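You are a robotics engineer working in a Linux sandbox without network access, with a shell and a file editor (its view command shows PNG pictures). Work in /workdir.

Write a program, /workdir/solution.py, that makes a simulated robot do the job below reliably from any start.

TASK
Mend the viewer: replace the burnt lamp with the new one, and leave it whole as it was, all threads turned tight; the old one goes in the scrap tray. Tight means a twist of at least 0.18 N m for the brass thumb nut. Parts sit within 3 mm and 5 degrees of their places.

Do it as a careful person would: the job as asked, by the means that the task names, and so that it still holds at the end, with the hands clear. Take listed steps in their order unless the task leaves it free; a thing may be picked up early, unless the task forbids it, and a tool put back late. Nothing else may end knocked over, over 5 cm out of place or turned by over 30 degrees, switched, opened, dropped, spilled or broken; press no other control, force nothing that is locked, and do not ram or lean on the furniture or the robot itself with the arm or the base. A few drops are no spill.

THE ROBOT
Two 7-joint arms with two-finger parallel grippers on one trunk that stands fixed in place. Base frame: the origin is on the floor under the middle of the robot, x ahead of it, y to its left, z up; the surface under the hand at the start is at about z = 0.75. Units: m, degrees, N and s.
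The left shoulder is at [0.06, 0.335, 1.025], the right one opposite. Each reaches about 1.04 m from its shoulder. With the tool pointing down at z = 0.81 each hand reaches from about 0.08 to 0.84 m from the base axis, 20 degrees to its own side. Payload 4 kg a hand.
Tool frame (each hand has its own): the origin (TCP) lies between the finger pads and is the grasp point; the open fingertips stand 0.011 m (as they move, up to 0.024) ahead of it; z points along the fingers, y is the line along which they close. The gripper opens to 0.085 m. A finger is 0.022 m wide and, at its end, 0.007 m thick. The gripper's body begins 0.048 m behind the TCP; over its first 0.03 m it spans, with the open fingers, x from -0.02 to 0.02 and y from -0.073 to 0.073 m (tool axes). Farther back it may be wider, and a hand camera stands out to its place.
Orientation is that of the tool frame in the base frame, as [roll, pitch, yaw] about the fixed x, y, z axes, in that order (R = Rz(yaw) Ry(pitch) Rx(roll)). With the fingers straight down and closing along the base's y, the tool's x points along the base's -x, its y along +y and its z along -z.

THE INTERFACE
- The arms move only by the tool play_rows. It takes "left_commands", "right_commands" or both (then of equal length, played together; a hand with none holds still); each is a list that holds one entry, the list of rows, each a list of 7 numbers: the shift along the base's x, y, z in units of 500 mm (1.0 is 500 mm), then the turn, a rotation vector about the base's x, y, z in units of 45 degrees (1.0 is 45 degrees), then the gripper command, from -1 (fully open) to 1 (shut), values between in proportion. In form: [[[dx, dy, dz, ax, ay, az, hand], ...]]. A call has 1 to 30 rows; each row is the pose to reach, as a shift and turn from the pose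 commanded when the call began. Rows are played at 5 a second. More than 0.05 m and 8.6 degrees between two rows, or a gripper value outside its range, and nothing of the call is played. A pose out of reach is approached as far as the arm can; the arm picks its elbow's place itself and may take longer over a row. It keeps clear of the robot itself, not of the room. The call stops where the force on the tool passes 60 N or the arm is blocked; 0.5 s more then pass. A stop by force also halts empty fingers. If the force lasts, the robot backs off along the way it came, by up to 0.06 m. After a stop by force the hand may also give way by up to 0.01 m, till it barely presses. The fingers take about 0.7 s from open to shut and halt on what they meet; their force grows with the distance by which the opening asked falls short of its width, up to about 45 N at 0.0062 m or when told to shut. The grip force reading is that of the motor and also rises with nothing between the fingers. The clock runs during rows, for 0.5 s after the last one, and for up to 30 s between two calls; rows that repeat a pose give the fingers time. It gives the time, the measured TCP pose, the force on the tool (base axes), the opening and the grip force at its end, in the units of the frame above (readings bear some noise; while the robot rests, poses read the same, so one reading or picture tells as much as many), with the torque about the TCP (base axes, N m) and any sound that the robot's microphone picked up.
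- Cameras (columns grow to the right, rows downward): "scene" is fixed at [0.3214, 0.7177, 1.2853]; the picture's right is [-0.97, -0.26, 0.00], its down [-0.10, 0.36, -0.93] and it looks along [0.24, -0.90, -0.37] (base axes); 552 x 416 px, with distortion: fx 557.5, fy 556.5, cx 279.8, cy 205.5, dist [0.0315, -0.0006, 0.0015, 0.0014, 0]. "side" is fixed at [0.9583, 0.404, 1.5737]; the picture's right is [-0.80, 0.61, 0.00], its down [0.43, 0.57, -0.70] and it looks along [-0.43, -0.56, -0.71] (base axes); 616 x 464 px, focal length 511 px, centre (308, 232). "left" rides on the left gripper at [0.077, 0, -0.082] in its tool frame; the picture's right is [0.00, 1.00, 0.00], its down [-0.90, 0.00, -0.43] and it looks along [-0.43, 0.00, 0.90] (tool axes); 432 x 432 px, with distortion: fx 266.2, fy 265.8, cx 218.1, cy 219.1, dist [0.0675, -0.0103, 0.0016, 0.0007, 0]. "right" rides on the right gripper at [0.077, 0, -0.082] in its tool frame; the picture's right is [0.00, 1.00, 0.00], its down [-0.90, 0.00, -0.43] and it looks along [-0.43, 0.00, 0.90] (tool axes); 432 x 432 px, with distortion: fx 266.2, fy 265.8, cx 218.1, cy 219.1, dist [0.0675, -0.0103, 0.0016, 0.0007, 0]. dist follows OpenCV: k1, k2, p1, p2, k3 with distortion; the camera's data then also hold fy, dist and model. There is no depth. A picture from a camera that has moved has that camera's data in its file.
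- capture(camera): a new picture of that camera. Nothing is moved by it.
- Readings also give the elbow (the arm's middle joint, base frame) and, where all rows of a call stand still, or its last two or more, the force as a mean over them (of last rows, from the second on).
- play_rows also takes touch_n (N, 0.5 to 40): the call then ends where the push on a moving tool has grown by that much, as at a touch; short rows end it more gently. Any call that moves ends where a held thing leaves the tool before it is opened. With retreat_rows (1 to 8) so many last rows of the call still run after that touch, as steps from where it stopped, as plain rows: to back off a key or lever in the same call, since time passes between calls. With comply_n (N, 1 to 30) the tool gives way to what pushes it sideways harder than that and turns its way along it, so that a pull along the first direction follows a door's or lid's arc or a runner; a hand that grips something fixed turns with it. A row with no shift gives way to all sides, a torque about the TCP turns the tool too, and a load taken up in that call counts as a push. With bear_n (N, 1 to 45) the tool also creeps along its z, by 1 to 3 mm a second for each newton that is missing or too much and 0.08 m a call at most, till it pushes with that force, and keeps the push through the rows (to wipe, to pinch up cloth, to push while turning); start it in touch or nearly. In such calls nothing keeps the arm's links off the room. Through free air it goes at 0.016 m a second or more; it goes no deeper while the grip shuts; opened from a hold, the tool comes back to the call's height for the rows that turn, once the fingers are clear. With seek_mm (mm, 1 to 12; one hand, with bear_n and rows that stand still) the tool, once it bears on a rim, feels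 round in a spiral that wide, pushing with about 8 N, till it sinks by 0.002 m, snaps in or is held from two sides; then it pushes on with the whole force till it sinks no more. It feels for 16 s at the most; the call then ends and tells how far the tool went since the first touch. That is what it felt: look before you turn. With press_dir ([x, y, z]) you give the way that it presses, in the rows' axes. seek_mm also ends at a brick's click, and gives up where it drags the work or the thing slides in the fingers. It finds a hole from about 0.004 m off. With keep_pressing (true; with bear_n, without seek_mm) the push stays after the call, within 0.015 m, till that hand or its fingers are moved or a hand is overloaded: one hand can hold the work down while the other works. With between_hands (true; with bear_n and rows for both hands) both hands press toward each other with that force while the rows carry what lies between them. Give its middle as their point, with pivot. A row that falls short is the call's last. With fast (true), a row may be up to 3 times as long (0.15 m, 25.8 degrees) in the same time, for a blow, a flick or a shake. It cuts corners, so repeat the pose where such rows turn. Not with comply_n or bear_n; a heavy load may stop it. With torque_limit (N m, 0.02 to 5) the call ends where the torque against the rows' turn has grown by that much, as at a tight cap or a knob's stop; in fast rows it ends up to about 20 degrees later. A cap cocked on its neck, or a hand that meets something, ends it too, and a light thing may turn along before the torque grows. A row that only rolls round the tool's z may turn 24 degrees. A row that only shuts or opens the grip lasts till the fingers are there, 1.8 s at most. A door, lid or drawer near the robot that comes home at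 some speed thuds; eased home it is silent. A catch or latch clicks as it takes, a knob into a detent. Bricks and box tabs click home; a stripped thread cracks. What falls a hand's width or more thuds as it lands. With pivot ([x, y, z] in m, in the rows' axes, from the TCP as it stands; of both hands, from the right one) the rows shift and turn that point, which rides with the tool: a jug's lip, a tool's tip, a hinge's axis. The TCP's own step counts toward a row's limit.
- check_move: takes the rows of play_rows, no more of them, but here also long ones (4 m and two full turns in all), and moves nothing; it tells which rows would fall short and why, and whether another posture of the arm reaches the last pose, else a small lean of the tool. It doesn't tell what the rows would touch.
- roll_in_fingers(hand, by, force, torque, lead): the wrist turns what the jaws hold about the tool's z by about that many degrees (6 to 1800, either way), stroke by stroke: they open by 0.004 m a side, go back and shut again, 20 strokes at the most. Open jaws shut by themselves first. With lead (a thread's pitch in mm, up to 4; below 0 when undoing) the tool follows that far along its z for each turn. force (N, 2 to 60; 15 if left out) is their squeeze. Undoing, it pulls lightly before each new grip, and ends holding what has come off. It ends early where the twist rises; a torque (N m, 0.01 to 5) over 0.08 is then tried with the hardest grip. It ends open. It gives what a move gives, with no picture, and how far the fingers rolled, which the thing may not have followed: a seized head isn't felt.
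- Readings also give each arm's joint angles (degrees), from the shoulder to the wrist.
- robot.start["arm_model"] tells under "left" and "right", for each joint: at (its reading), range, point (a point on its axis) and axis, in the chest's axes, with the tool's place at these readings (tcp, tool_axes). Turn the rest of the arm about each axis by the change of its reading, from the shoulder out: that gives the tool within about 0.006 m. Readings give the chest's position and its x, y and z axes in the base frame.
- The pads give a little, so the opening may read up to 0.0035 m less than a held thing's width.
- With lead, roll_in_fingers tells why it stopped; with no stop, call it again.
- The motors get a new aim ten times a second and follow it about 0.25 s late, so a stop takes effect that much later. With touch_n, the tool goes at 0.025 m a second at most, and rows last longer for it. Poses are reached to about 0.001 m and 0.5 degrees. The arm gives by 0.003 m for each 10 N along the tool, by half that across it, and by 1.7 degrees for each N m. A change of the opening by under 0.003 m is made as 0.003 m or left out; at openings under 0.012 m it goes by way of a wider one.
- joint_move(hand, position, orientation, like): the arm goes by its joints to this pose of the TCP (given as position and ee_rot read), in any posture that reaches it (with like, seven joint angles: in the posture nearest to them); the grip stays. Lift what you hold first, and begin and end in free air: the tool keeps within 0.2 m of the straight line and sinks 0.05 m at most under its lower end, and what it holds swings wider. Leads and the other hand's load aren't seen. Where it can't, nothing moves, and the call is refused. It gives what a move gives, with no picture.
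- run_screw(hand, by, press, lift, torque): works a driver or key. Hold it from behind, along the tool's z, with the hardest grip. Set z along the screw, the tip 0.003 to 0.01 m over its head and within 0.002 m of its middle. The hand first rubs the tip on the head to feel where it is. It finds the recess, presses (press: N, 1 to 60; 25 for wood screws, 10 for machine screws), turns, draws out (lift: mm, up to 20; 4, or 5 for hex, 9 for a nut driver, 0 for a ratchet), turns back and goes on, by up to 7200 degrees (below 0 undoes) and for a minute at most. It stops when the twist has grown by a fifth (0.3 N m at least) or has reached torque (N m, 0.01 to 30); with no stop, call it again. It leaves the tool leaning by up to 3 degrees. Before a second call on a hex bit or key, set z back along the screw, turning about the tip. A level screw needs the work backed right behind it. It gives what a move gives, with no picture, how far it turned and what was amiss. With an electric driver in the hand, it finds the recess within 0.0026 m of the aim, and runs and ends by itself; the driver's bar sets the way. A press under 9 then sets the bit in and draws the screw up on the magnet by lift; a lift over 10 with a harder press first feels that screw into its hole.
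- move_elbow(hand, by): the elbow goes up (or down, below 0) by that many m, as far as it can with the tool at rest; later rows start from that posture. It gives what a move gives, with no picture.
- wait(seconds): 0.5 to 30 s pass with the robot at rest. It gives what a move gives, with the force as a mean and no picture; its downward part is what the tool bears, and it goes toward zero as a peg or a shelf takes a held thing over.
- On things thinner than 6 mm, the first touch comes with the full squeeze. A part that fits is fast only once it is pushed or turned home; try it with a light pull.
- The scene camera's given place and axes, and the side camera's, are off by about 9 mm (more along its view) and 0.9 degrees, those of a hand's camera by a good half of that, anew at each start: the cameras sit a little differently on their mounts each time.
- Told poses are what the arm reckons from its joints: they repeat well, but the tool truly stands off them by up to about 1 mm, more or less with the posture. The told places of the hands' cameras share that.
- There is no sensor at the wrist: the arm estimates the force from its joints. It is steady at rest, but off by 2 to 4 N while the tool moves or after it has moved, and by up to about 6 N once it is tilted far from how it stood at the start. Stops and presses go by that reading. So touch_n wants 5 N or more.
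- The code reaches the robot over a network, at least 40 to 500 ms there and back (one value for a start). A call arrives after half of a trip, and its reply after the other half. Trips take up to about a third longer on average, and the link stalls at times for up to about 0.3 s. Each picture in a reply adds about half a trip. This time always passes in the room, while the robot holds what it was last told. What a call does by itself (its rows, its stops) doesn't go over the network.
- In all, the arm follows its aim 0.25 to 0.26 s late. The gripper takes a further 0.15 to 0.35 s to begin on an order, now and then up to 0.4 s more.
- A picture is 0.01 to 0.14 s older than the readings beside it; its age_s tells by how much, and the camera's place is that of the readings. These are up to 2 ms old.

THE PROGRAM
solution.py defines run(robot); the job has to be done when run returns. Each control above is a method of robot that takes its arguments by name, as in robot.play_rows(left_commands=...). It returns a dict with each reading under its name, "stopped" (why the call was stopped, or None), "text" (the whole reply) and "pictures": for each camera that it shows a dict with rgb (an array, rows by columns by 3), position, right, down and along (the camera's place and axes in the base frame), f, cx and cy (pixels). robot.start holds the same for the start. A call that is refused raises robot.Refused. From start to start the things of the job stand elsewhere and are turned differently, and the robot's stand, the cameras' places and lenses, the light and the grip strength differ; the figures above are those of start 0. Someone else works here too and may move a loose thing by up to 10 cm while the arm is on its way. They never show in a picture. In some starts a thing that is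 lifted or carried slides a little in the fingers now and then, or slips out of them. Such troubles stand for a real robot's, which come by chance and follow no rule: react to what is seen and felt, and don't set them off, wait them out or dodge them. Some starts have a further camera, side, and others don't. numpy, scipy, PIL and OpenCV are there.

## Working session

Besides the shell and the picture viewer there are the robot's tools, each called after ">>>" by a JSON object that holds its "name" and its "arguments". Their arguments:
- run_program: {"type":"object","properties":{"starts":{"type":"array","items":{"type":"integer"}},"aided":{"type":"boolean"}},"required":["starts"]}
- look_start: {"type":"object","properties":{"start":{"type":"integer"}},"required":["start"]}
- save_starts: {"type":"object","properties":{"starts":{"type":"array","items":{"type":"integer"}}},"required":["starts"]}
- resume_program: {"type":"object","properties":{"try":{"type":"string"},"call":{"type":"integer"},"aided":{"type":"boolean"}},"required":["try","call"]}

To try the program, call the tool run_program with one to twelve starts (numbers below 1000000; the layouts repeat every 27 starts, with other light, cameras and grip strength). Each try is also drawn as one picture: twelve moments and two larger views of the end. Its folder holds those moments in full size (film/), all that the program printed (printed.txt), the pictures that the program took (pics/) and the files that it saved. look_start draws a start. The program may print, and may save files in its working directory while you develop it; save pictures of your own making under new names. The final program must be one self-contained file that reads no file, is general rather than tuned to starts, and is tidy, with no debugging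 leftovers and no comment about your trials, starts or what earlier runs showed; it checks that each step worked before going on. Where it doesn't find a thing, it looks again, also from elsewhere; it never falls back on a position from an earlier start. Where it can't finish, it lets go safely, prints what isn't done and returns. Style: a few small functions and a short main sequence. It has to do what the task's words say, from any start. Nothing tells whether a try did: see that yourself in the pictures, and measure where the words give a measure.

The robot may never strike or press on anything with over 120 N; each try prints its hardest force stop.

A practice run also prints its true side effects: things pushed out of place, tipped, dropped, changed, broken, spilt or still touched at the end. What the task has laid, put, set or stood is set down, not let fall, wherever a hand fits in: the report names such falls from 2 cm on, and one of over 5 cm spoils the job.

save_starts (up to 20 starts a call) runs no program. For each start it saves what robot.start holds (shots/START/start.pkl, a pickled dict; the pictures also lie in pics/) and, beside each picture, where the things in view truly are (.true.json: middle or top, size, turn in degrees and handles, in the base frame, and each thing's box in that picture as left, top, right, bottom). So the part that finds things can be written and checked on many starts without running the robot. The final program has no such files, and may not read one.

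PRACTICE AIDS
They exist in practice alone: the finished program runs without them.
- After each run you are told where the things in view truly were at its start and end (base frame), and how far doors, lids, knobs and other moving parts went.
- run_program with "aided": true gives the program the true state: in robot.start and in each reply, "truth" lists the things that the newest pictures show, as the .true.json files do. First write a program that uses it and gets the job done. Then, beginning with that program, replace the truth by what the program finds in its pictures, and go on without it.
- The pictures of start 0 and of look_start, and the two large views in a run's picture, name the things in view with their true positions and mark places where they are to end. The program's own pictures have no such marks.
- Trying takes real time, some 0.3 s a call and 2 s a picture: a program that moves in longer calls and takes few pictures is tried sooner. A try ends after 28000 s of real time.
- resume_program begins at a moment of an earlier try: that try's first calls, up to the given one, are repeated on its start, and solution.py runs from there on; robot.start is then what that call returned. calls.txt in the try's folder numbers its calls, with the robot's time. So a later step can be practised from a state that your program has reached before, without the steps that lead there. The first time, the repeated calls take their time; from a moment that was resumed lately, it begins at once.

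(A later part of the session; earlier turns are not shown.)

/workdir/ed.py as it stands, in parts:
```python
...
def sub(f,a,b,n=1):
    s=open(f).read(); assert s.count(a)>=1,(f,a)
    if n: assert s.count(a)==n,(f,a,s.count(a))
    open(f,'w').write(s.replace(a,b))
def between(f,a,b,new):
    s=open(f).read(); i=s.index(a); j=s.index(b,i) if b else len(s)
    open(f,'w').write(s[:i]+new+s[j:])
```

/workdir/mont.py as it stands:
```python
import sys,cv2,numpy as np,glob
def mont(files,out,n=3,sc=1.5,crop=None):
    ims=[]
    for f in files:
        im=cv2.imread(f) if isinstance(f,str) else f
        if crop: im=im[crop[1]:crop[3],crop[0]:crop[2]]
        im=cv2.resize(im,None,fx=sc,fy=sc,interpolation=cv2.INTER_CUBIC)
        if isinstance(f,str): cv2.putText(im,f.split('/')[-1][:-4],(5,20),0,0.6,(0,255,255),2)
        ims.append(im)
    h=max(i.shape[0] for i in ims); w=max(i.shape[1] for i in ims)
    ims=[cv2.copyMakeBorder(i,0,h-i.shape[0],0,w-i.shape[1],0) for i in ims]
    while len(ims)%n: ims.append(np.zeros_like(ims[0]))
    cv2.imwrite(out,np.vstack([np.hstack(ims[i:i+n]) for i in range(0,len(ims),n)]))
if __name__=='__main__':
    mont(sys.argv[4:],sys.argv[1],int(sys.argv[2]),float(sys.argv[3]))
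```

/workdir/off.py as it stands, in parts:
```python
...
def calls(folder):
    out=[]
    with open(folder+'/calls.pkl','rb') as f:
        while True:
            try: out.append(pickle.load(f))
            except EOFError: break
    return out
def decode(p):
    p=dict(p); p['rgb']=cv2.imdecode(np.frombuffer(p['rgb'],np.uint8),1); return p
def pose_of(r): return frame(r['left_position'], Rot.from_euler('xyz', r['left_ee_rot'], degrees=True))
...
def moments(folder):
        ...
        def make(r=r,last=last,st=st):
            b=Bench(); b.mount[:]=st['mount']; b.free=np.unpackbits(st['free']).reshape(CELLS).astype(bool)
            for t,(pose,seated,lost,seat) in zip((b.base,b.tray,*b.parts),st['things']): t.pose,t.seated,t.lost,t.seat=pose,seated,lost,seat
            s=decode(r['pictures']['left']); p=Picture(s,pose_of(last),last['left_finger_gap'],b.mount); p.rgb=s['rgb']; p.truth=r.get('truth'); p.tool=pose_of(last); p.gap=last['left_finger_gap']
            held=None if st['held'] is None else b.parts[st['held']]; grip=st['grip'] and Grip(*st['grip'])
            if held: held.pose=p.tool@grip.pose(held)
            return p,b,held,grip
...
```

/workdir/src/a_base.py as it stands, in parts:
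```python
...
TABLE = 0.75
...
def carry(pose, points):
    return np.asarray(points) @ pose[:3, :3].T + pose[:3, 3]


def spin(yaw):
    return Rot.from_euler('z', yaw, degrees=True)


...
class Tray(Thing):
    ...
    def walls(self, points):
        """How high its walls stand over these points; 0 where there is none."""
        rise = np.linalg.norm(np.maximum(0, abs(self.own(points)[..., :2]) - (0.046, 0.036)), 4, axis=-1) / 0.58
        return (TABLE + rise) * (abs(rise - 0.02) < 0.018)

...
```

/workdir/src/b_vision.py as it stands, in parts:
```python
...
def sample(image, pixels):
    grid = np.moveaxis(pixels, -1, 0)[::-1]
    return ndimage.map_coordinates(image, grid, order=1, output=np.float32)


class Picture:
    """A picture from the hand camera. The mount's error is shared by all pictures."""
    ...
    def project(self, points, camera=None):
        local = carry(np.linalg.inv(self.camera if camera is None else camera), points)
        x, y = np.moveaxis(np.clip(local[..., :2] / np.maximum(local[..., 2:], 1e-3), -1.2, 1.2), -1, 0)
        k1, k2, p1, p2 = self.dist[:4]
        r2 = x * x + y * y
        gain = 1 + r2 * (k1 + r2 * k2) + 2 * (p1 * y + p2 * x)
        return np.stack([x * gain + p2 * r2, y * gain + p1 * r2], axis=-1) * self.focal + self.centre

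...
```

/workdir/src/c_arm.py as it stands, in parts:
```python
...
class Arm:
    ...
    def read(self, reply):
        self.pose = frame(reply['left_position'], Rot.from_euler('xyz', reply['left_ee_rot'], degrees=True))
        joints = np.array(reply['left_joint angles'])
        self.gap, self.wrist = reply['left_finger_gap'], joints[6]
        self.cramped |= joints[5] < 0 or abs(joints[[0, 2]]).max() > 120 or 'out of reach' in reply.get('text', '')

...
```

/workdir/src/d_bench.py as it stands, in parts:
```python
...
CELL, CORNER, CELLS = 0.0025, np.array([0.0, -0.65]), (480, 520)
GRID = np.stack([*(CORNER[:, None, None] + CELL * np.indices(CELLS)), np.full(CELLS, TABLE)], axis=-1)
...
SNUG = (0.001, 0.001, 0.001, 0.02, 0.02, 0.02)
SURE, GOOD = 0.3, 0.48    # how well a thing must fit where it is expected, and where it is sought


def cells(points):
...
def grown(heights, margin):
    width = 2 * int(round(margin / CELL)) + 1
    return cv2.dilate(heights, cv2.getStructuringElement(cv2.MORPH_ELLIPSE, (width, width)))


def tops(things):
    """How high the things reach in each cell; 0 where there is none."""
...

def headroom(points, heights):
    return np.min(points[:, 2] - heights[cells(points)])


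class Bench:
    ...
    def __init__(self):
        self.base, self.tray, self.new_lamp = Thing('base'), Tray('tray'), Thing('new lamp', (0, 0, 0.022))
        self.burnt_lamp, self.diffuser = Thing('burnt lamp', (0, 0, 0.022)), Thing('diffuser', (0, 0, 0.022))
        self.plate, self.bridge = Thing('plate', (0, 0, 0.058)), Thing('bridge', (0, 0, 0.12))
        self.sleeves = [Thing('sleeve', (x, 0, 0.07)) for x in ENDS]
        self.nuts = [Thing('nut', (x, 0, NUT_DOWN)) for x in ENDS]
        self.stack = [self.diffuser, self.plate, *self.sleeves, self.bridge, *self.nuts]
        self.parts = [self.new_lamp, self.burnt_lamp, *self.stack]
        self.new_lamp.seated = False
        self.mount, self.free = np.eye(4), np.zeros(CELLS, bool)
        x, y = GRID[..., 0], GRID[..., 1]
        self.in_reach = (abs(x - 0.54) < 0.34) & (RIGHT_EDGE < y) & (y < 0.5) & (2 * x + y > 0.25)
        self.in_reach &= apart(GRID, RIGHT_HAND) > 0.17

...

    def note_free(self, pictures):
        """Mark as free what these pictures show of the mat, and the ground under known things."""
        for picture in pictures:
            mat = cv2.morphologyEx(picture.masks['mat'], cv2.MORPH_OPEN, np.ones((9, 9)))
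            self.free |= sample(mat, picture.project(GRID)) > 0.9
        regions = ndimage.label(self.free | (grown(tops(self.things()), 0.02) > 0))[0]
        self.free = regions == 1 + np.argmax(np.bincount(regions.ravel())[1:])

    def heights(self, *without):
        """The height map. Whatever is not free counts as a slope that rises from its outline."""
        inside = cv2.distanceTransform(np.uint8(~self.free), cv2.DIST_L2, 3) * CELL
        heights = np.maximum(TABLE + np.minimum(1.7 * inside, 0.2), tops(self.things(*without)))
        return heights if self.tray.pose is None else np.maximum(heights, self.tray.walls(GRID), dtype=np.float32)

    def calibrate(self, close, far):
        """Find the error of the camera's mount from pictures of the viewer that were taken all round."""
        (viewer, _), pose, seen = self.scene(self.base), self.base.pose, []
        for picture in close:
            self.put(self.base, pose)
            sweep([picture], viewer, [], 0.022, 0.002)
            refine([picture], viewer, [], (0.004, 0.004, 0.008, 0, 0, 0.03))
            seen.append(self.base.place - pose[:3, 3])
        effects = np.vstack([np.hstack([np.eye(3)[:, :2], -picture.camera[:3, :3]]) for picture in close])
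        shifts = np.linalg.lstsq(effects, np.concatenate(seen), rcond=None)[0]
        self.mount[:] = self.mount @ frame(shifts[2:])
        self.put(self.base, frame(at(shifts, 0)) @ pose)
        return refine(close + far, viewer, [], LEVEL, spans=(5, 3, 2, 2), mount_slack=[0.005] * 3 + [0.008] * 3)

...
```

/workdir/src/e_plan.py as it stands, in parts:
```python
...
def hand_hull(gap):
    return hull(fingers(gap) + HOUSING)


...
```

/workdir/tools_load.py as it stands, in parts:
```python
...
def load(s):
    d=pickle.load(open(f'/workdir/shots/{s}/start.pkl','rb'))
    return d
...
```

```bash
cd /workdir && cat > t41.py <<'E'
from off import *
import sys
cs=calls('runs/'+sys.argv[1]); a,b=int(sys.argv[2]),int(sys.argv[3])
for n in range(a,b):
    name,kw,r=cs[n]
    l=[t for t in r.get('truth') or [] if 'leaflet' in t['name']]
    print(n,name,r.get('t'),r.get('left_position'),r.get('left_ee_rot'),r.get('left_force'),r.get('left_elbow'),l and (l[0]['centre'],l[0]['yaw']))
E
python3 t41.py 027_start215 170 188; sed -n 200,232p runs/027_start215/log.txt | cut -c1-160
```

```text
170 play_rows 478.7 [0.3878, -0.0633, 0.8194] [179.8, -10.2, -29.9] [0.1, -0.8, -0.2] [0.1869, 0.1081, 1.3589] ([0.816, -0.145, 0.883], -78.0)
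171 capture None None None None None ([0.816, -0.145, 0.883], -78.0)
172 play_rows 480.7 [0.3878, -0.0634, 0.8189] [179.8, -10.1, -29.8] [0.4, -1.0, -0.2] [0.188, 0.1069, 1.3579] ([0.816, -0.145, 0.883], -78.0)
173 play_rows 482.8 [0.3883, -0.0637, 0.7971] [179.8, -10.1, -29.8] [0.1, 0.4, 0.0] [0.1971, 0.097, 1.347] ([0.816, -0.145, 0.883], -78.0)
174 play_rows 484.4 [0.388, -0.0637, 0.7971] [179.8, -10.1, -30.3] [0.3, 0.5, -0.6] [0.1981, 0.0978, 1.3479] ([0.816, -0.145, 0.883], -78.0)
175 play_rows 486.6 [0.3885, -0.0635, 0.8569] [179.8, -10.0, -29.9] [0.4, 1.3, -1.1] [0.176, 0.126, 1.3739] ([0.816, -0.145, 0.883], -78.0)
176 capture None None None None None ([0.816, -0.145, 0.883], -78.0)
177 play_rows 490.4 [0.5984, -0.0584, 0.8914] [179.7, -0.2, -90.7] [0.6, -1.0, -0.8] [0.3549, 0.1319, 1.251] ([0.816, -0.145, 0.883], -78.0)
178 capture None None None None None ([0.816, -0.145, 0.883], -78.0)
179 play_rows 492.8 [0.5981, -0.0584, 0.891] [179.8, -0.1, -90.5] [0.2, -0.3, -1.3] [0.354, 0.1318, 1.252] ([0.816, -0.145, 0.883], -78.0)
180 play_rows 496.2 [0.5982, -0.0586, 0.8305] [179.8, -0.1, -90.5] [0.1, 0.5, 0.4] [0.3631, 0.1273, 1.2341] ([0.816, -0.145, 0.883], -78.0)
181 play_rows 498.6 [0.5982, -0.0587, 0.8309] [179.8, -0.1, -90.5] [0.0, 0.8, 0.7] [0.3631, 0.1273, 1.2341] ([0.816, -0.145, 0.883], -78.0)
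182 capture None None None None None ([0.816, -0.145, 0.883], -78.0)
183 play_rows 502.3 [0.5983, -0.0587, 0.9353] [179.8, -0.1, -90.5] [-0.2, -0.9, -3.5] [0.351, 0.134, 1.2571] ([0.816, -0.145, 0.883], -78.0)
184 play_rows 506.3 [0.7201, 0.2051, 0.7947] [179.9, -0.1, -60.4] [1.6, 0.4, -2.6] [0.4299, 0.2611, 1.212] ([0.826, -0.142, 0.883], -80.0)
185 capture None None None None None ([0.826, -0.142, 0.883], -80.0)
186 play_rows 508.2 [0.72, 0.2055, 0.7947] [179.9, -0.1, -60.3] [0.9, 0.6, -2.4] [0.4301, 0.2609, 1.2131] ([0.826, -0.142, 0.883], -80.0)
187 play_rows 510.2 [0.72, 0.2054, 0.7731] [179.9, -0.1, -60.3] [0.3, 0.6, -2.8] [0.4349, 0.26, 1.2031] ([0.826, -0.142, 0.883], -80.0)
  pic 28 call 162
FIT confirm sleeve 0.67 [ 0.4642 -0.0191  0.75  ] tilt 0.0 moved [-0.3  0.6  0. ] err [0.2 0.9 0. ] tilt 0 dyaw 0.0
plan sleeve aside ((np.float64(2.0419213774477525), np.float64(154.22813154284316), 10), array([0.    , 0.    , 0.0156]), 0.02, np.float64(10.000000000000005))
== sleeve aside
plan sleeve aside ((np.float64(2.0419213774477525), np.float64(154.22813154284316), 10), array([0.    , 0.    , 0.0156]), 0.02, np.float64(10.000000000000005))
  m t462.9 [ 0.5979 -0.1289  0.912 ] y154 l10.0 e0.0 err [-0.4  0.4 -1.9] r[-0.1  0.2 -0.1] F[-0.8 -0.4 -1.4] gap 0.0850  
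  pic 29 call 164
FIT confirm sleeve 0.65 [ 0.5975 -0.1287  0.82  ] tilt 0.0 moved [0. 0. 0.] err [-0.5  0.3  0. ] tilt 0 dyaw 0.0
plan sleeve aside ((np.float64(2.033465114362066), np.float64(154.22813154284316), 10), array([0.    , 0.    , 0.0156]), 0.02, np.float64(10.000000000000005))
  m t465.9 [ 0.5979 -0.1289  0.912 ] y154 l10.0 e0.0 err [-0.4  0.1 -0.6] r[-0.3  0.  -0.1] F[-0.3 -0.5 -0.6] gap 0.0335  
  m t469.3 [ 0.5979 -0.1289  0.852 ] y154 l10.0 e0.0 err [-0.2 -0.1 -0.8] r[-0.3  0.  -0.1] F[0.4 1.5 0.1] gap 0.0335 {'touch_n': 10} 
  m t471.2 [ 0.5979 -0.1289  0.852 ] y154 l10.0 e0.0 err [ 0. -0. -0.] r[-0.4 -0.1 -0.1] F[0.5 1.5 0.5] gap 0.0199  
  pic 30 call 168
  m t474.9 [ 0.5979 -0.1289  0.945 ] y154 l10.0 e0.0 err [-0.5  0.9 -0.8] r[-0.3  0.  -0.1] F[-0.8  0.4 -0.8] gap 0.0199  
  m t478.7 [ 0.39  -0.065  0.804] y150 l10.0 e0.0 err [0.1 0.3 0.1] r[-0.3 -0.1  0.1] F[ 0.1 -0.8 -0.2] gap 0.0199  
  pic 31 call 171
hold sleeve 71 zero 0.80 best 0.80 [0. 0.]
FIT held sleeve 0.00 [ 0.3902 -0.0649  0.7721] tilt 0.3 moved [0. 0. 0.] err [0.2 0.2 0.1] tilt 0 dyaw 0.0
  m t480.7 [ 0.39  -0.065  0.804] y150 l10.0 e0.0 err [ 0.1  0.2 -0.4] r[-0.2  0.   0.2] F[ 0.4 -1.  -0.2] gap 0.0199  
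  m t482.8 [ 0.39  -0.065  0.782] y150 l10.0 e0.0 err [ 0.6 -0.1 -0.2] r[-0.2  0.   0.2] F[0.1 0.4 0. ] gap 0.0199 {'touch_n': 10} 
  m t484.4 [ 0.39  -0.065  0.782] y150 l10.0 e0.0 err [ 0.3 -0.1 -0.2] r[-0.2  0.  -0.3] F[ 0.3  0.5 -0.6] gap 0.0335  
  m t486.6 [ 0.3906 -0.0651  0.842 ] y150 l10.0 e0.0 err [ 0.2  0.3 -0.4] r[-0.2  0.1  0.1] F[ 0.4  1.3 -1.1] gap 0.0850  
  pic 32 call 176
FIT confirm sleeve 0.73 [ 0.3901 -0.0645  0.75  ] tilt 0.0 moved [-0.6  0.6  0. ] err [0.1 0.5 0. ] tilt 0 dyaw 0.0
plan plate aside ((np.float64(0.14318074990986343), np.float64(89.62804423263911), 0), array([0.    , 0.    , 0.0164]), 0.05, np.float64(-7.016709298534876e-15)
== plate aside
plan plate aside ((np.float64(0.14318074990986343), np.float64(89.62804423263911), 0), array([0.    , 0.    , 0.0164]), 0.05, np.float64(-7.016709298534876e-15)
  m t490.4 [ 0.5984 -0.0589  0.875 ] y90 l0.0 e0.0 err [0.  0.5 0. ] r[-0.2  0.3 -0.3] F[ 0.6 -1.  -0.8] gap 0.0850  
  pic 33 call 178
FIT confirm plate 0.66 [ 0.5987 -0.0591  0.808 ] tilt 0.0 moved [0. 0. 0.] err [ 0.7 -0.1  0. ] tilt 0 dyaw -0.4
plan plate aside ((np.float64(0.02243683837514166), np.float64(89.62804423263911), 0), array([0.    , 0.    , 0.0164]), 0.05, np.float64(-7.016709298534876e-15)
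  m t492.8 [ 0.5984 -0.0589  0.875 ] y90 l0.0 e0.0 err [-0.3  0.5 -0.4] r[-0.1  0.2 -0.1] F[ 0.2 -0.3 -1.3] gap 0.0644  
  m t496.2 [ 0.5984 -0.0589  0.815 ] y90 l0.0 e0.0 err [-0.2  0.3 -0.9] r[-0.1  0.2 -0.1] F[0.1 0.5 0.4] gap 0.0644 {'touch_n': 10} 
```

```bash
cd /workdir && cat ed.py && cat > t42.py <<'E'
from off import *
import time
def stand_tops(free):
    def own(points, yaw):
        back, side = np.moveaxis(points[..., :2] @ spin(yaw).as_matrix()[:2, :2], -1, 0)
        return back, np.maximum(abs(back - 0.0965) - 0.0965, abs(side) - 0.21)
    fits = []
    for yaw in range(-30, 31):
        outside = own(GRID[:241, :241] - GRID[120, 120], yaw)[1]
        fit = cv2.filter2D(np.float32(free), -1, np.sign(outside) * (outside < 0.02), borderType=cv2.BORDER_CONSTANT) * (GRID[..., 0] > 0.6)
        fits.append((fit.max(), yaw, np.argmax(fit)))
    s, yaw, index = max(fits)
    return s,yaw,GRID.reshape(-1,3)[index]
out=pickle.load(open('v/free.pkl','rb')); rows=[]
for k,(free,l,things) in sorted(out.items(),key=lambda kv:int(kv[0].split('start')[1])%27):
    free=np.unpackbits(free).reshape(CELLS).astype(bool); t=time.time()
    s,yaw,p=stand_tops(free); ty=l[3]+90; R=spin(ty).as_matrix()
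    e=(p-l[:3])@R+(0.0965,0,0)
    rows.append((int(k.split('start')[1])%27,s,yaw-ty,e[0]*1e3,e[1]*1e3,l[0]))
rows=np.array(rows); print(time.time()-t)
for key in np.unique(rows[:,0]):
    r=rows[rows[:,0]==key]; print(int(key),len(r),'x %.2f'%r[0,5],'score',r[:,1].min().round(),'yaw',r[:,2].min(),r[:,2].max(),'back',r[:,3].min().round(),r[:,3].max().round(),'side',r[:,4].min().round(),r[:,4].max().round())
E
python3 t42.py
```

```text
A,B,C,D,E,F=['/workdir/src/'+x for x in ('a_base.py','b_vision.py','c_arm.py','d_bench.py','e_plan.py','f_job.py')]
def sub(f,a,b,n=1):
    s=open(f).read(); assert s.count(a)>=1,(f,a)
    if n: assert s.count(a)==n,(f,a,s.count(a))
    open(f,'w').write(s.replace(a,b))
def between(f,a,b,new):
    s=open(f).read(); i=s.index(a); j=s.index(b,i) if b else len(s)
    open(f,'w').write(s[:i]+new+s[j:])
1.0175223350524902
0 5 x 0.94 score 1507.0 yaw 0.0 1.0 back -1.0 2.0 side 15.0 21.0
1 5 x 1.01 score 1569.0 yaw 0.0 0.0 back 0.0 2.0 side 5.0 30.0
2 6 x 0.92 score 2062.0 yaw -1.0 0.0 back -0.0 2.0 side 3.0 4.0
3 8 x 0.86 score 1693.0 yaw 0.0 0.0 back -0.0 1.0 side 2.0 4.0
4 4 x 0.93 score 1607.0 yaw 0.0 0.0 back 0.0 3.0 side -3.0 -3.0
5 4 x 0.86 score 1638.0 yaw 0.0 0.0 back -3.0 -0.0 side 1.0 1.0
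6 3 x 0.87 score 2102.0 yaw 0.0 0.0 back -1.0 2.0 side 1.0 4.0
7 3 x 0.89 score 1810.0 yaw -1.0 0.0 back -1.0 4.0 side -4.0 -1.0
8 3 x 0.92 score 1624.0 yaw 0.0 0.0 back 1.0 3.0 side -5.0 -2.0
9 3 x 0.90 score 1756.0 yaw 0.0 0.0 back 1.0 2.0 side -2.0 0.0
10 3 x 0.81 score 1980.0 yaw 0.0 0.0 back -0.0 2.0 side -8.0 -5.0
11 4 x 0.94 score 1601.0 yaw 0.0 0.0 back -0.0 2.0 side -5.0 -5.0
12 5 x 0.92 score 1641.0 yaw 0.0 0.0 back -2.0 3.0 side -5.0 -2.0
13 4 x 0.86 score 1702.0 yaw 0.0 0.0 back 0.0 2.0 side -6.0 4.0
14 3 x 0.95 score 1569.0 yaw 0.0 0.0 back 1.0 3.0 side 22.0 28.0
15 4 x 0.89 score 1889.0 yaw -1.0 0.0 back -1.0 1.0 side -7.0 1.0
16 4 x 0.92 score 1688.0 yaw 0.0 0.0 back -1.0 1.0 side 4.0 20.0
17 2 x 0.93 score 1367.0 yaw -1.0 0.0 back 0.0 1.0 side -11.0 -3.0
18 2 x 0.95 score 1796.0 yaw 0.0 0.0 back -1.0 1.0 side 7.0 10.0
19 3 x 0.95 score 1363.0 yaw 0.0 0.0 back 0.0 3.0 side -26.0 0.0
20 2 x 0.88 score 1677.0 yaw -1.0 0.0 back -0.0 0.0 side -5.0 22.0
21 1 x 0.96 score 1583.0 yaw 0.0 0.0 back 1.0 1.0 side -0.0 -0.0
22 1 x 0.97 score 1670.0 yaw 0.0 0.0 back 2.0 2.0 side 22.0 22.0
23 3 x 0.88 score 1695.0 yaw 0.0 2.0 back -1.0 1.0 side -11.0 -8.0
24 4 x 0.92 score 2154.0 yaw -1.0 1.0 back -1.0 2.0 side 2.0 5.0
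25 3 x 0.86 score 1809.0 yaw 0.0 0.0 back 1.0 2.0 side -8.0 -1.0
26 3 x 0.82 score 1823.0 yaw 0.0 0.0 back -1.0 1.0 side 2.0 2.0
```

```bash
cd /workdir && python3 - <<'E'
from ed import *
sub(D,'''def headroom(points, heights):''','''def stand_heights(free):
    """How high the leaflet's stand rises over the table. It is found as the notch that it leaves in the free mat."""
    def own(points, yaw):
        back, side = np.moveaxis(points[..., :2] @ spin(yaw).as_matrix()[:2, :2], -1, 0)
        return back, np.maximum(abs(back - depth / 2) - depth / 2, abs(side) - width / 2)

    (width, depth, height), fits = STAND, []
    for yaw in range(-30, 31):
        outside = own(GRID[:241, :241] - GRID[120, 120], yaw)[1]
        fit = cv2.filter2D(np.float32(free), -1, np.sign(outside) * (outside < 0.02), borderType=cv2.BORDER_CONSTANT)
        fit *= GRID[..., 0] > 0.6
        fits.append((fit.max(), yaw, np.argmax(fit)))
    _, yaw, front = max(fits)
    back, outside = own(GRID - GRID.reshape(-1, 3)[front], yaw)
    return np.float32(np.clip(SLOPE * back, 0, height) * (outside < 0.03) * ~free)


def headroom(points, heights):''')
sub(D,'''SURE, GOOD = 0.3, 0.48    # how well a thing must fit where it is expected, and where it is sought
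''','''SURE, GOOD = 0.3, 0.48    # how well a thing must fit where it is expected, and where it is sought
STAND, SLOPE = (0.42, 0.193, 0.265), 1.7    # the leaflet's stand: its width, depth and height, and its board's rise
''')
sub(D,'''        self.mount, self.free = np.eye(4), np.zeros(CELLS, bool)
''','''        self.mount, self.free, self.ground = np.eye(4), np.zeros(CELLS, bool), np.full(CELLS, TABLE + 0.2, np.float32)
''')
between(D,'    def note_free(self','    def calibrate(','''    def note_free(self, pictures):
        """Mark as free what these pictures show of the mat, and the ground under known things.

        Whatever is not free counts as a slope that rises from its outline.
        """
        for picture in pictures:
            mat = cv2.morphologyEx(picture.masks['mat'], cv2.MORPH_OPEN, np.ones((9, 9)))
            self.free |= sample(mat, picture.project(GRID)) > 0.9
        regions = ndimage.label(self.free | (grown(tops(self.things()), 0.02) > 0))[0]
        self.free = regions == 1 + np.argmax(np.bincount(regions.ravel())[1:])
        inside = cv2.distanceTransform(np.uint8(~self.free), cv2.DIST_L2, 3) * CELL
        self.ground = TABLE + np.maximum(np.minimum(SLOPE * inside, 0.2), stand_heights(self.free))

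    def heights(self, *without):
        """The height map of the bench without these things."""
        heights = np.maximum(self.ground, tops(self.things(*without)))
        return heights if self.tray.pose is None else np.maximum(heights, self.tray.walls(GRID), dtype=np.float32)

''')
E
python3 - <<'E'
import re
s=open('/workdir/off.py').read()
s=s.replace("            s=decode(r['pictures']['left']); p=Picture(s,pose_of(last),last['left_finger_gap'],b.mount)","            if b.free.any(): b.note_free([])\n            s=decode(r['pictures']['left']); p=Picture(s,pose_of(last),last['left_finger_gap'],b.mount)")
open('/workdir/off.py','w').write(s)
E
cat t35.py; grep -n "new lamp\|pic " runs/027_start219/log.txt | grep -B1 -A1 "new lamp" | cut -c1-200 | tail -40
```

```text
from off import *
import sys,time
run,k,name,goal=sys.argv[1],int(sys.argv[2]),sys.argv[3],sys.argv[4]
class FA: yaw=200; snags=[]; point=np.array([.55,0,.9])
for i,st,make in moments('runs/'+run):
    if i!=k: continue
    p,b,held,grip=make(); part=getattr(b,name); part.lost=False
    print(part.waist(),part.pose[:3,2],b.tray.own(part.waist()),b.tray.pose[:3,:3].T@part.pose[:3,2])
    t=time.time(); pl=Planner(b,part,FA); print('t',time.time()-t,pl.heights.dtype)
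    for g in (G[goal],ASIDE):
        w=pl.taking(g); print(g,w and (w[:3],w[3].tip,w[3].width,w[3].lean))
    print(cheapest(pl.shoves()))
    h=np.clip((pl.heights-TABLE)/0.06,0,1); c=cells(part.waist()); h=(h[c[0]-60:c[0]+60,c[1]-60:c[1]+60]*255).astype(np.uint8)
    h=cv2.cvtColor(cv2.resize(h,(480,480),interpolation=0),cv2.COLOR_GRAY2BGR)
    for q in part.body(): a=cells(q); cv2.circle(h,(int(a[1]-c[1]+60)*4,int(a[0]-c[0]+60)*4),2,(0,0,255),-1)
    cv2.imwrite('v/a.png',np.hstack([h,cv2.resize(p.rgb[...,::-1],(480,480))]))
322:FIT close new lamp 0.72 [0.7286 0.1666 0.75  ] tilt 0.0 moved [0. 0. 0.] err [-0.4  0.6  0. ] tilt 0 dyaw 0.0
323:plan new lamp into its place ((np.float64(0.5347855601759199), np.float64(120.86302443754386), 0), array([0.    , 0.    , 0.0171]), 0.03, np.float64(-7.0167092985348775e-15))
324:== new lamp into its place
325:plan new lamp into its place ((np.float64(0.5347855601759199), np.float64(120.86302443754386), 0), array([0.    , 0.    , 0.0171]), 0.03, np.float64(-7.0167092985348775e-15))
327:  pic 51 call 241
328:FIT confirm new lamp 0.73 [0.7286 0.1668 0.75  ] tilt 0.0 moved [0.  0.2 0. ] err [-0.4  0.8  0. ] tilt 0 dyaw 0.0
329:plan new lamp into its place ((np.float64(0.05780021527587126), np.float64(120.88014607225705), 0), array([0.    , 0.    , 0.0171]), 0.03, np.float64(-7.016709298534876e-15))
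333:  pic 52 call 245
336:  pic 53 call 248
337:hold new lamp 55 zero 0.55 best 0.55 [0. 0.]
338:FIT held new lamp 0.00 [0.5617 0.0218 0.8564] tilt 1.9 moved [0. 0. 0.] err [-0.7  0.9 -0.6] tilt 2 dyaw 0.0
342:  pic 54 call 250
--
394:  pic 76 call 294
395:hold new lamp 55 zero 0.78 best 0.78 [0. 0.]
396:FIT held new lamp 0.00 [0.6446 0.1755 0.7715] tilt 0.1 moved [0. 0. 0.] err [-1.3  0.4 -0.5] tilt 0 dyaw 0.0
401:  pic 77 call 299
402:FIT confirm new lamp 0.63 [0.6467 0.1761 0.75  ] tilt 0.0 moved [2.  0.6 0. ] err [0.7 0.1 0. ] tilt 0 dyaw 0.0
403:plan new lamp into its place ((np.float64(0.7618156718159776), np.float64(194.8427137811839), 0), array([0.    , 0.    , 0.0171]), 0.03, np.float64(1.1865486571027128e-07))
404:== new lamp into its place
405:plan new lamp into its place ((np.float64(0.7618156718159776), np.float64(194.8427137811839), 0), array([0.    , 0.    , 0.0171]), 0.03, np.float64(1.1865486571027128e-07))
407:  pic 78 call 301
408:FIT confirm new lamp 0.62 [0.6465 0.1762 0.75  ] tilt 0.0 moved [-0.2  0.1  0. ] err [0.5 0.2 0. ] tilt 0 dyaw 0.0
409:plan new lamp into its place ((np.float64(0.7431919797831847), np.float64(269.84937181713303), 0), array([0.    , 0.    , 0.0171]), 0.03, np.float64(-5.054627704925984e-07))
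414:  pic 79 call 306
417:  pic 80 call 309
418:hold new lamp 52 zero 0.81 best 0.81 [0. 0.]
419:FIT held new lamp 0.00 [0.5595 0.0246 0.8775] tilt 0.1 moved [0. 0. 0.] err [ 0.5  0.6 -0.5] tilt 0 dyaw 0.0
425:  pic 81 call 313
426:hold new lamp 52 zero 0.96 best 0.96 [0. 0.]
427:FIT held new lamp 0.00 [0.5599 0.0241 0.788 ] tilt 0.2 moved [0. 0. 0.] err [-0.   1.1 -0. ] tilt 0 dyaw 0.0
431:  pic 82 call 317
432:hold new lamp 52 zero 0.79 best 0.79 [0. 0.]
433:FIT held new lamp 0.00 [0.5605 0.0243 0.7729] tilt 0.1 moved [0. 0. 0.] err [ 0.5  1.2 -0.1] tilt 0 dyaw 0.0
435:  pic 83 call 319
436:hold new lamp 52 zero 0.73 best 0.73 [0. 0.]
437:FIT held new lamp 0.00 [0.5605 0.0242 0.7717] tilt 0.2 moved [0. 0. 0.] err [ 0.6  1.2 -0.3] tilt 0 dyaw 0.0
441:  pic 84 call 323
442:FIT confirm new lamp 0.79 [0.5603 0.0239 0.772 ] tilt 0.0 moved [0. 0. 0.] err [ 0.3 -0.1  0. ] tilt 0 dyaw 0.0
448:  pic 85 call 325
```

```bash
cd /workdir && cat > t43.py <<'E'
from off import *
out=pickle.load(open('v/free.pkl','rb'))
for k,(free,l,things) in sorted(out.items()):
    if k<'021': continue
    free=np.unpackbits(free).reshape(CELLS).astype(bool)
    h=TABLE+stand_heights(free); h[h<=TABLE]=0; maps=[grown(h,m) for m in (0.0025,0.0175)]
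    low=[]
    for n,(name,kw,r) in enumerate(calls('runs/'+k)):
        if 'left_position' in r:
            pts=carry(pose_of(r),hand_hull(round(min(0.085,max(0,r['left_finger_gap'])),2)))
            low.append((headroom(pts,maps[0]),headroom(pts,maps[1]),n))
    low=np.array(low); i=np.argmin(low[:,0])
    if low[:,1].min()<0.022: print(k,int(k.split('start')[1])%27,'min %.3f %.3f at %d'%tuple(low[i]),(low[:,0]<0.001).sum(),(low[:,1]<0.022).sum())
E
python3 t43.py; python3 t35.py 027_start219 50 new_lamp SEAT
```

```text
021_start125 17 min 0.038 0.013 at 388 0 3
021_start128 20 min 0.034 0.009 at 1502 0 85
021_start132 24 min 0.026 0.001 at 269 0 20
021_start133 25 min -0.039 -0.073 at 296 5 9
023_start124 16 min 0.043 0.015 at 252 0 4
023_start140 5 min 0.018 -0.008 at 346 0 6
023_start142 7 min 0.036 0.011 at 296 0 2
024_start143 8 min 0.056 -0.022 at 286 0 3
024_start144 9 min 0.011 -0.027 at 310 0 3
024_start148 13 min 0.030 0.004 at 566 0 13
024_start150 15 min 0.027 0.002 at 355 0 10
025_start161 26 min 0.000 -0.025 at 424 1 3
027_start214 25 min -0.051 -0.085 at 176 7 12
027_start219 3 min -0.056 -0.081 at 243 3 11
[0.7287 0.1665 0.765 ] [0. 0. 1.] [ 0.3824 -0.2074  0.015 ] [0. 0. 1.]
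t 0.017627239227294922 float32
into its place ((np.float64(3.1043882023428866), np.float64(90.85844768764414), 0), array([0.    , 0.    , 0.0171]), 0.03, np.float64(-7.016709298534876e-15))
aside ((np.float64(1.0006462475859783), np.float64(90.85844768764414), 0), array([0.    , 0.    , 0.0171]), 0.03, np.float64(-7.016709298534876e-15))
(np.float64(10.186448154449463), array([0.759, 0.184, 0.753]), array([0.707, 0.154, 0.753]), np.float64(210.00000000000003), 0)
```

```bash
cd /workdir && python3 build.py && grep -n "free" src/z_dev.py | head
```

```text
1610 lines
28:                if j: r['state']=dict(mount=j.bench.mount.copy(),things=[(t.pose,t.seated,t.lost,None if t.seat is None else t.seat.copy()) for t in (j.bench.base,j.bench.tray,*j.bench.parts)],held=j.held and j.bench.parts.index(j.held),grip=j.grip and tuple(j.grip),free=np.packbits(j.bench.free))
```

>>> {"name": "run_program", "arguments": {"starts": [219,215,214,226,221,229,241,242], "aided": true}}

```text
start 219: the program ran to its end; ended at 1004 s after 540 calls; force stops 0; side effects: none; picture: runs/028_start219/film.png
truly, at the start (base frame, m): viewer base middle [0.561, 0.024, 0.821], turned -165.0 degrees; lamp middle [0.643, 0.178, 0.763], turned 99.0 degrees; white diffuser middle [0.561, 0.024, 0.79], turned -165.0 degrees; stage plate middle [0.561, 0.024, 0.814], turned -165.0 degrees; camera bridge middle [0.561, 0.024, 0.901], turned -165.0 degrees; black spacer sleeve middle [0.628, 0.042, 0.845], turned -165.0 degrees; black spacer sleeve middle [0.493, 0.005, 0.845], turned -165.0 degrees; brass thumb nut middle [0.628, 0.042, 0.889], turned -165.0 degrees; brass thumb nut middle [0.493, 0.005, 0.889], turned -165.0 degrees; scrap tray top [0.52, -0.215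, 0.753], turned 90.0 degrees; scrap tray middle [0.52, -0.215, 0.77], turned -90.0 degrees
truly, at the end (base frame, m): viewer base middle [0.561, 0.024, 0.821], turned -165.0 degrees; lamp middle [0.561, 0.024, 0.785], turned 118.0 degrees; white diffuser middle [0.561, 0.024, 0.79], turned -165.0 degrees; stage plate middle [0.561, 0.025, 0.814], turned -165.0 degrees; camera bridge middle [0.561, 0.025, 0.901], turned -165.0 degrees; black spacer sleeve middle [0.628, 0.042, 0.845], turned -150.0 degrees; black spacer sleeve middle [0.493, 0.007, 0.845], turned -167.0 degrees; brass thumb nut middle [0.628, 0.042, 0.889], turned 141.0 degrees; brass thumb nut middle [0.493, 0.006, 0.889], turned -160.0 degrees; burnt lamp middle [0.52, -0.216, 0.766], turned -168.0 degrees; scrap tray top [0.52, -0.215, 0.753], turned 90.0 degrees; scrap tray middle [0.52, -0.215, 0.77], turned -90.0 degrees; leaflet middle [0.858, -0.081, 0.883], turned -73.0 degrees
Starting over: the fingers missed the nut.

start 215: the program ran to its end; ended at 1283 s after 530 calls; force stops 0; side effects: none; picture: runs/028_start215/film.png
truly, at the start (base frame, m): viewer base middle [0.598, -0.06, 0.821], turned -90.0 degrees; lamp middle [0.417, 0.044, 0.763], turned 65.0 degrees; white diffuser middle [0.598, -0.06, 0.79], turned -90.0 degrees; stage plate middle [0.598, -0.06, 0.814], turned -90.0 degrees; camera bridge middle [0.598, -0.06, 0.901], turned -90.0 degrees; black spacer sleeve middle [0.599, 0.01, 0.845], turned -90.0 degrees; black spacer sleeve middle [0.598, -0.13, 0.845], turned -90.0 degrees; brass thumb nut middle [0.599, 0.01, 0.889], turned -90.0 degrees; brass thumb nut middle [0.598, -0.13, 0.889], turned -90.0 degrees; scrap tray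 top [0.52, -0.265, 0.753], turned 90.0 degrees; scrap tray middle [0.52, -0.265, 0.77], turned -90.0 degrees
truly, at the end (base frame, m): viewer base middle [0.598, -0.06, 0.821], turned -91.0 degrees; lamp middle [0.598, -0.059, 0.785], turned 164.0 degrees; white diffuser middle [0.598, -0.059, 0.79], turned -90.0 degrees; stage plate middle [0.598, -0.059, 0.814], turned -91.0 degrees; camera bridge middle [0.598, -0.059, 0.901], turned -91.0 degrees; black spacer sleeve middle [0.598, 0.01, 0.845], turned -90.0 degrees; black spacer sleeve middle [0.597, -0.129, 0.845], turned -92.0 degrees; brass thumb nut middle [0.599, 0.011, 0.889], turned 152.0 degrees; brass thumb nut middle [0.597, -0.129, 0.89], turned 3.0 degrees; burnt lamp middle [0.521, -0.265, 0.766], turned -61.0 degrees; scrap tray top [0.52, -0.265, 0.753], turned 90.0 degrees; leaflet middle [0.816, -0.145, 0.883], turned -78.0 degrees; scrap tray middle [0.52, -0.265, 0.77], turned -90.0 degrees

start 214: the program ran to its end; ended at 1057 s after 565 calls; force stops 0; side effects: none; picture: runs/028_start214/film.png
truly, at the start (base frame, m): viewer base middle [0.623, 0.104, 0.821], turned -97.0 degrees; lamp middle [0.457, 0.028, 0.763], turned 143.0 degrees; white diffuser middle [0.623, 0.104, 0.79], turned -97.0 degrees; stage plate middle [0.623, 0.104, 0.814], turned -97.0 degrees; camera bridge middle [0.623, 0.104, 0.901], turned -97.0 degrees; black spacer sleeve middle [0.632, 0.173, 0.845], turned -97.0 degrees; black spacer sleeve middle [0.615, 0.035, 0.845], turned -97.0 degrees; brass thumb nut middle [0.632, 0.173, 0.889], turned -97.0 degrees; brass thumb nut middle [0.615, 0.035, 0.889], turned -97.0 degrees; scrap tray top [0.581, -0.089, 0.753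], turned -18.0 degrees; scrap tray middle [0.581, -0.089, 0.77], turned 162.0 degrees
truly, at the end (base frame, m): viewer base middle [0.624, 0.104, 0.821], turned -97.0 degrees; lamp middle [0.624, 0.104, 0.785], turned -142.0 degrees; white diffuser middle [0.624, 0.104, 0.79], turned -97.0 degrees; stage plate middle [0.624, 0.105, 0.814], turned -97.0 degrees; camera bridge middle [0.623, 0.104, 0.901], turned -97.0 degrees; black spacer sleeve middle [0.633, 0.173, 0.845], turned -93.0 degrees; black spacer sleeve middle [0.614, 0.035, 0.845], turned -97.0 degrees; brass thumb nut middle [0.632, 0.173, 0.889], turned -59.0 degrees; brass thumb nut middle [0.615, 0.035, 0.89], turned -133.0 degrees; burnt lamp middle [0.581, -0.091, 0.766], turned -129.0 degrees; scrap tray top [0.581, -0.089, 0.753], turned -18.0 degrees; scrap tray middle [0.581, -0.089, 0.77], turned 162.0 degrees; leaflet middle [0.861, 0.048, 0.883], turned -81.0 degrees
Starting over: the part slipped out of the fingers.

start 226: the program ran to its end; ended at 975 s after 533 calls; force stops 0; side effects: none; picture: runs/028_start226/film.png
truly, at the start (base frame, m): viewer base middle [0.525, 0.071, 0.821], turned -100.0 degrees; lamp middle [0.562, -0.086, 0.763], turned 131.0 degrees; white diffuser middle [0.525, 0.071, 0.79], turned -100.0 degrees; stage plate middle [0.525, 0.071, 0.814], turned -100.0 degrees; camera bridge middle [0.525, 0.071, 0.901], turned -100.0 degrees; black spacer sleeve middle [0.537, 0.14, 0.845], turned -100.0 degrees; black spacer sleeve middle [0.512, 0.002, 0.845], turned -100.0 degrees; brass thumb nut middle [0.537, 0.14, 0.889], turned -100.0 degrees; brass thumb nut middle [0.512, 0.002, 0.889], turned -100.0 degrees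; scrap tray top [0.52, -0.265, 0.753], turned 90.0 degrees
truly, at the end (base frame, m): viewer base middle [0.523, 0.071, 0.821], turned -100.0 degrees; white diffuser middle [0.522, 0.071, 0.79], turned -99.0 degrees; stage plate middle [0.522, 0.071, 0.814], turned -100.0 degrees; camera bridge middle [0.522, 0.072, 0.901], turned -100.0 degrees; black spacer sleeve middle [0.534, 0.141, 0.844], turned -99.0 degrees; black spacer sleeve middle [0.51, 0.003, 0.846], turned -99.0 degrees; brass thumb nut middle [0.534, 0.14, 0.889], turned 85.0 degrees; brass thumb nut middle [0.511, 0.002, 0.89], turned -153.0 degrees; burnt lamp middle [0.519, -0.266, 0.766], turned -63.0 degrees; scrap tray top [0.52, -0.265, 0.753], turned 90.0 degrees; leaflet middle [0.807, -0.055, 0.883], turned -93.0 degrees; scrap tray middle [0.52, -0.265, 0.77], turned -90.0 degrees

start 221: the program ran to its end; ended at 1311 s after 578 calls; force stops 0; side effects: none; picture: runs/028_start221/film.png
truly, at the start (base frame, m): viewer base middle [0.672, -0.024, 0.821], turned -109.0 degrees; lamp middle [0.548, -0.014, 0.763], turned -68.0 degrees; white diffuser middle [0.672, -0.024, 0.79], turned -109.0 degrees; stage plate middle [0.672, -0.024, 0.814], turned -109.0 degrees; camera bridge middle [0.672, -0.024, 0.901], turned -109.0 degrees; black spacer sleeve middle [0.695, 0.042, 0.845], turned -109.0 degrees; black spacer sleeve middle [0.65, -0.091, 0.845], turned -109.0 degrees; brass thumb nut middle [0.695, 0.042, 0.889], turned -109.0 degrees; brass thumb nut middle [0.65, -0.091, 0.889], turned -109.0 degrees; scrap tray top [0.523, -0.156, 0.753], turned -87.0 degrees; scrap tray middle [0.523, -0.156, 0.77], turned 93.0 degrees; green catch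 cup middle [0.515, 0.435, 0.771], turned -90.0 degrees
truly, at the end (base frame, m): viewer base middle [0.672, -0.024, 0.821], turned -109.0 degrees; lamp middle [0.673, -0.024, 0.785], turned -5.0 degrees; white diffuser middle [0.673, -0.024, 0.79], turned -106.0 degrees; stage plate middle [0.673, -0.024, 0.814], turned -109.0 degrees; camera bridge middle [0.672, -0.024, 0.901], turned -109.0 degrees; black spacer sleeve middle [0.695, 0.042, 0.845], turned -105.0 degrees; black spacer sleeve middle [0.649, -0.09, 0.845], turned -104.0 degrees; brass thumb nut middle [0.695, 0.042, 0.889], turned 179.0 degrees; brass thumb nut middle [0.65, -0.09, 0.89], turned -62.0 degrees; burnt lamp middle [0.524, -0.156, 0.766], turned -80.0 degrees; scrap tray top [0.523, -0.156, 0.753], turned -87.0 degrees; leaflet middle [0.864, -0.092, 0.883], turned -88.0 degrees; scrap tray middle [0.523, -0.156, 0.77], turned 93.0 degrees

start 229: the program ran to its end; ended at 1275 s after 596 calls; force stops 0; side effects: none; picture: runs/028_start229/film.png
truly, at the start (base frame, m): viewer base middle [0.635, -0.005, 0.821], turned -58.0 degrees; lamp middle [0.64, 0.169, 0.763], turned 122.0 degrees; white diffuser middle [0.635, -0.005, 0.79], turned -58.0 degrees; stage plate middle [0.635, -0.005, 0.814], turned -58.0 degrees; camera bridge middle [0.635, -0.005, 0.901], turned -58.0 degrees; black spacer sleeve middle [0.598, 0.054, 0.845], turned -58.0 degrees; black spacer sleeve middle [0.672, -0.065, 0.845], turned -58.0 degrees; brass thumb nut middle [0.598, 0.054, 0.889], turned -58.0 degrees; brass thumb nut middle [0.672, -0.065, 0.889], turned -58.0 degrees; scrap tray top [0.57, -0.315, 0.753], turned 90.0 degrees
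truly, at the end (base frame, m): viewer base middle [0.635, -0.006, 0.821], turned -59.0 degrees; lamp middle [0.634, -0.006, 0.785], turned -108.0 degrees; white diffuser middle [0.634, -0.006, 0.79], turned -60.0 degrees; stage plate middle [0.634, -0.006, 0.814], turned -59.0 degrees; camera bridge middle [0.634, -0.006, 0.901], turned -59.0 degrees; black spacer sleeve middle [0.598, 0.054, 0.845], turned -69.0 degrees; black spacer sleeve middle [0.67, -0.066, 0.845], turned -48.0 degrees; brass thumb nut middle [0.598, 0.054, 0.889], turned -152.0 degrees; brass thumb nut middle [0.671, -0.065, 0.89], turned 99.0 degrees; burnt lamp middle [0.571, -0.317, 0.766], turned -125.0 degrees; scrap tray top [0.57, -0.315, 0.753], turned 90.0 degrees; leaflet middle [0.859, -0.148, 0.883], turned -94.0 degrees; scrap tray middle [0.57, -0.315, 0.77], turned -90.0 degrees

start 241: the program ran to its end; ended at 1082 s after 525 calls; force stops 0; side effects: none; picture: runs/028_start241/film.png
truly, at the start (base frame, m): viewer base middle [0.623, 0.104, 0.821], turned -97.0 degrees; lamp middle [0.457, 0.028, 0.763], turned 143.0 degrees; white diffuser middle [0.623, 0.104, 0.79], turned -97.0 degrees; stage plate middle [0.623, 0.104, 0.814], turned -97.0 degrees; camera bridge middle [0.623, 0.104, 0.901], turned -97.0 degrees; black spacer sleeve middle [0.632, 0.173, 0.845], turned -97.0 degrees; black spacer sleeve middle [0.615, 0.035, 0.845], turned -97.0 degrees; brass thumb nut middle [0.632, 0.173, 0.889], turned -97.0 degrees; brass thumb nut middle [0.615, 0.035, 0.889], turned -97.0 degrees; scrap tray top [0.581, -0.089, 0.753], turned -18.0 degrees; scrap tray middle [0.581, -0.089, 0.77], turned 162.0 degrees
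truly, at the end (base frame, m): viewer base middle [0.623, 0.104, 0.821], turned -97.0 degrees; lamp middle [0.623, 0.104, 0.785], turned -131.0 degrees; white diffuser middle [0.624, 0.104, 0.79], turned -97.0 degrees; stage plate middle [0.623, 0.104, 0.814], turned -97.0 degrees; camera bridge middle [0.623, 0.105, 0.901], turned -97.0 degrees; black spacer sleeve middle [0.632, 0.173, 0.845], turned -108.0 degrees; black spacer sleeve middle [0.614, 0.034, 0.845], turned -96.0 degrees; brass thumb nut middle [0.632, 0.173, 0.889], turned 168.0 degrees; brass thumb nut middle [0.615, 0.035, 0.89], turned -111.0 degrees; burnt lamp middle [0.581, -0.091, 0.766], turned -129.0 degrees; scrap tray top [0.581, -0.089, 0.753], turned -18.0 degrees; scrap tray middle [0.581, -0.089, 0.77], turned 162.0 degrees; leaflet middle [0.861, 0.048, 0.883], turned -81.0 degrees

start 242: the program ran to its end; ended at 1066 s after 549 calls; force stops 0; side effects: none; picture: runs/028_start242/film.png
truly, at the start (base frame, m): viewer base middle [0.598, -0.06, 0.821], turned -90.0 degrees; lamp middle [0.417, 0.044, 0.763], turned 65.0 degrees; white diffuser middle [0.598, -0.06, 0.79], turned -90.0 degrees; stage plate middle [0.598, -0.06, 0.814], turned -90.0 degrees; camera bridge middle [0.598, -0.06, 0.901], turned -90.0 degrees; black spacer sleeve middle [0.599, 0.01, 0.845], turned -90.0 degrees; black spacer sleeve middle [0.598, -0.13, 0.845], turned -90.0 degrees; brass thumb nut middle [0.599, 0.01, 0.889], turned -90.0 degrees; brass thumb nut middle [0.598, -0.13, 0.889], turned -90.0 degrees; scrap tray top [0.52, -0.265, 0.753], turned 90.0 degrees; scrap tray middle [0.52, -0.265, 0.77], turned -90.0 degrees
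truly, at the end (base frame, m): viewer base middle [0.598, -0.06, 0.821], turned -91.0 degrees; lamp middle [0.599, -0.059, 0.785], turned 148.0 degrees; white diffuser middle [0.598, -0.059, 0.79], turned -91.0 degrees; stage plate middle [0.598, -0.06, 0.814], turned -91.0 degrees; camera bridge middle [0.598, -0.059, 0.901], turned -91.0 degrees; black spacer sleeve middle [0.599, 0.011, 0.845], turned -92.0 degrees; black spacer sleeve middle [0.597, -0.13, 0.845], turned -90.0 degrees; brass thumb nut middle [0.599, 0.01, 0.889], turned 158.0 degrees; brass thumb nut middle [0.597, -0.13, 0.89], turned 2.0 degrees; burnt lamp middle [0.522, -0.264, 0.766], turned -59.0 degrees; scrap tray top [0.52, -0.265, 0.753], turned 90.0 degrees; leaflet middle [0.816, -0.145, 0.883], turned -78.0 degrees; scrap tray middle [0.52, -0.265, 0.77], turned -90.0 degrees
Starting over: the part slipped out of the fingers.
```

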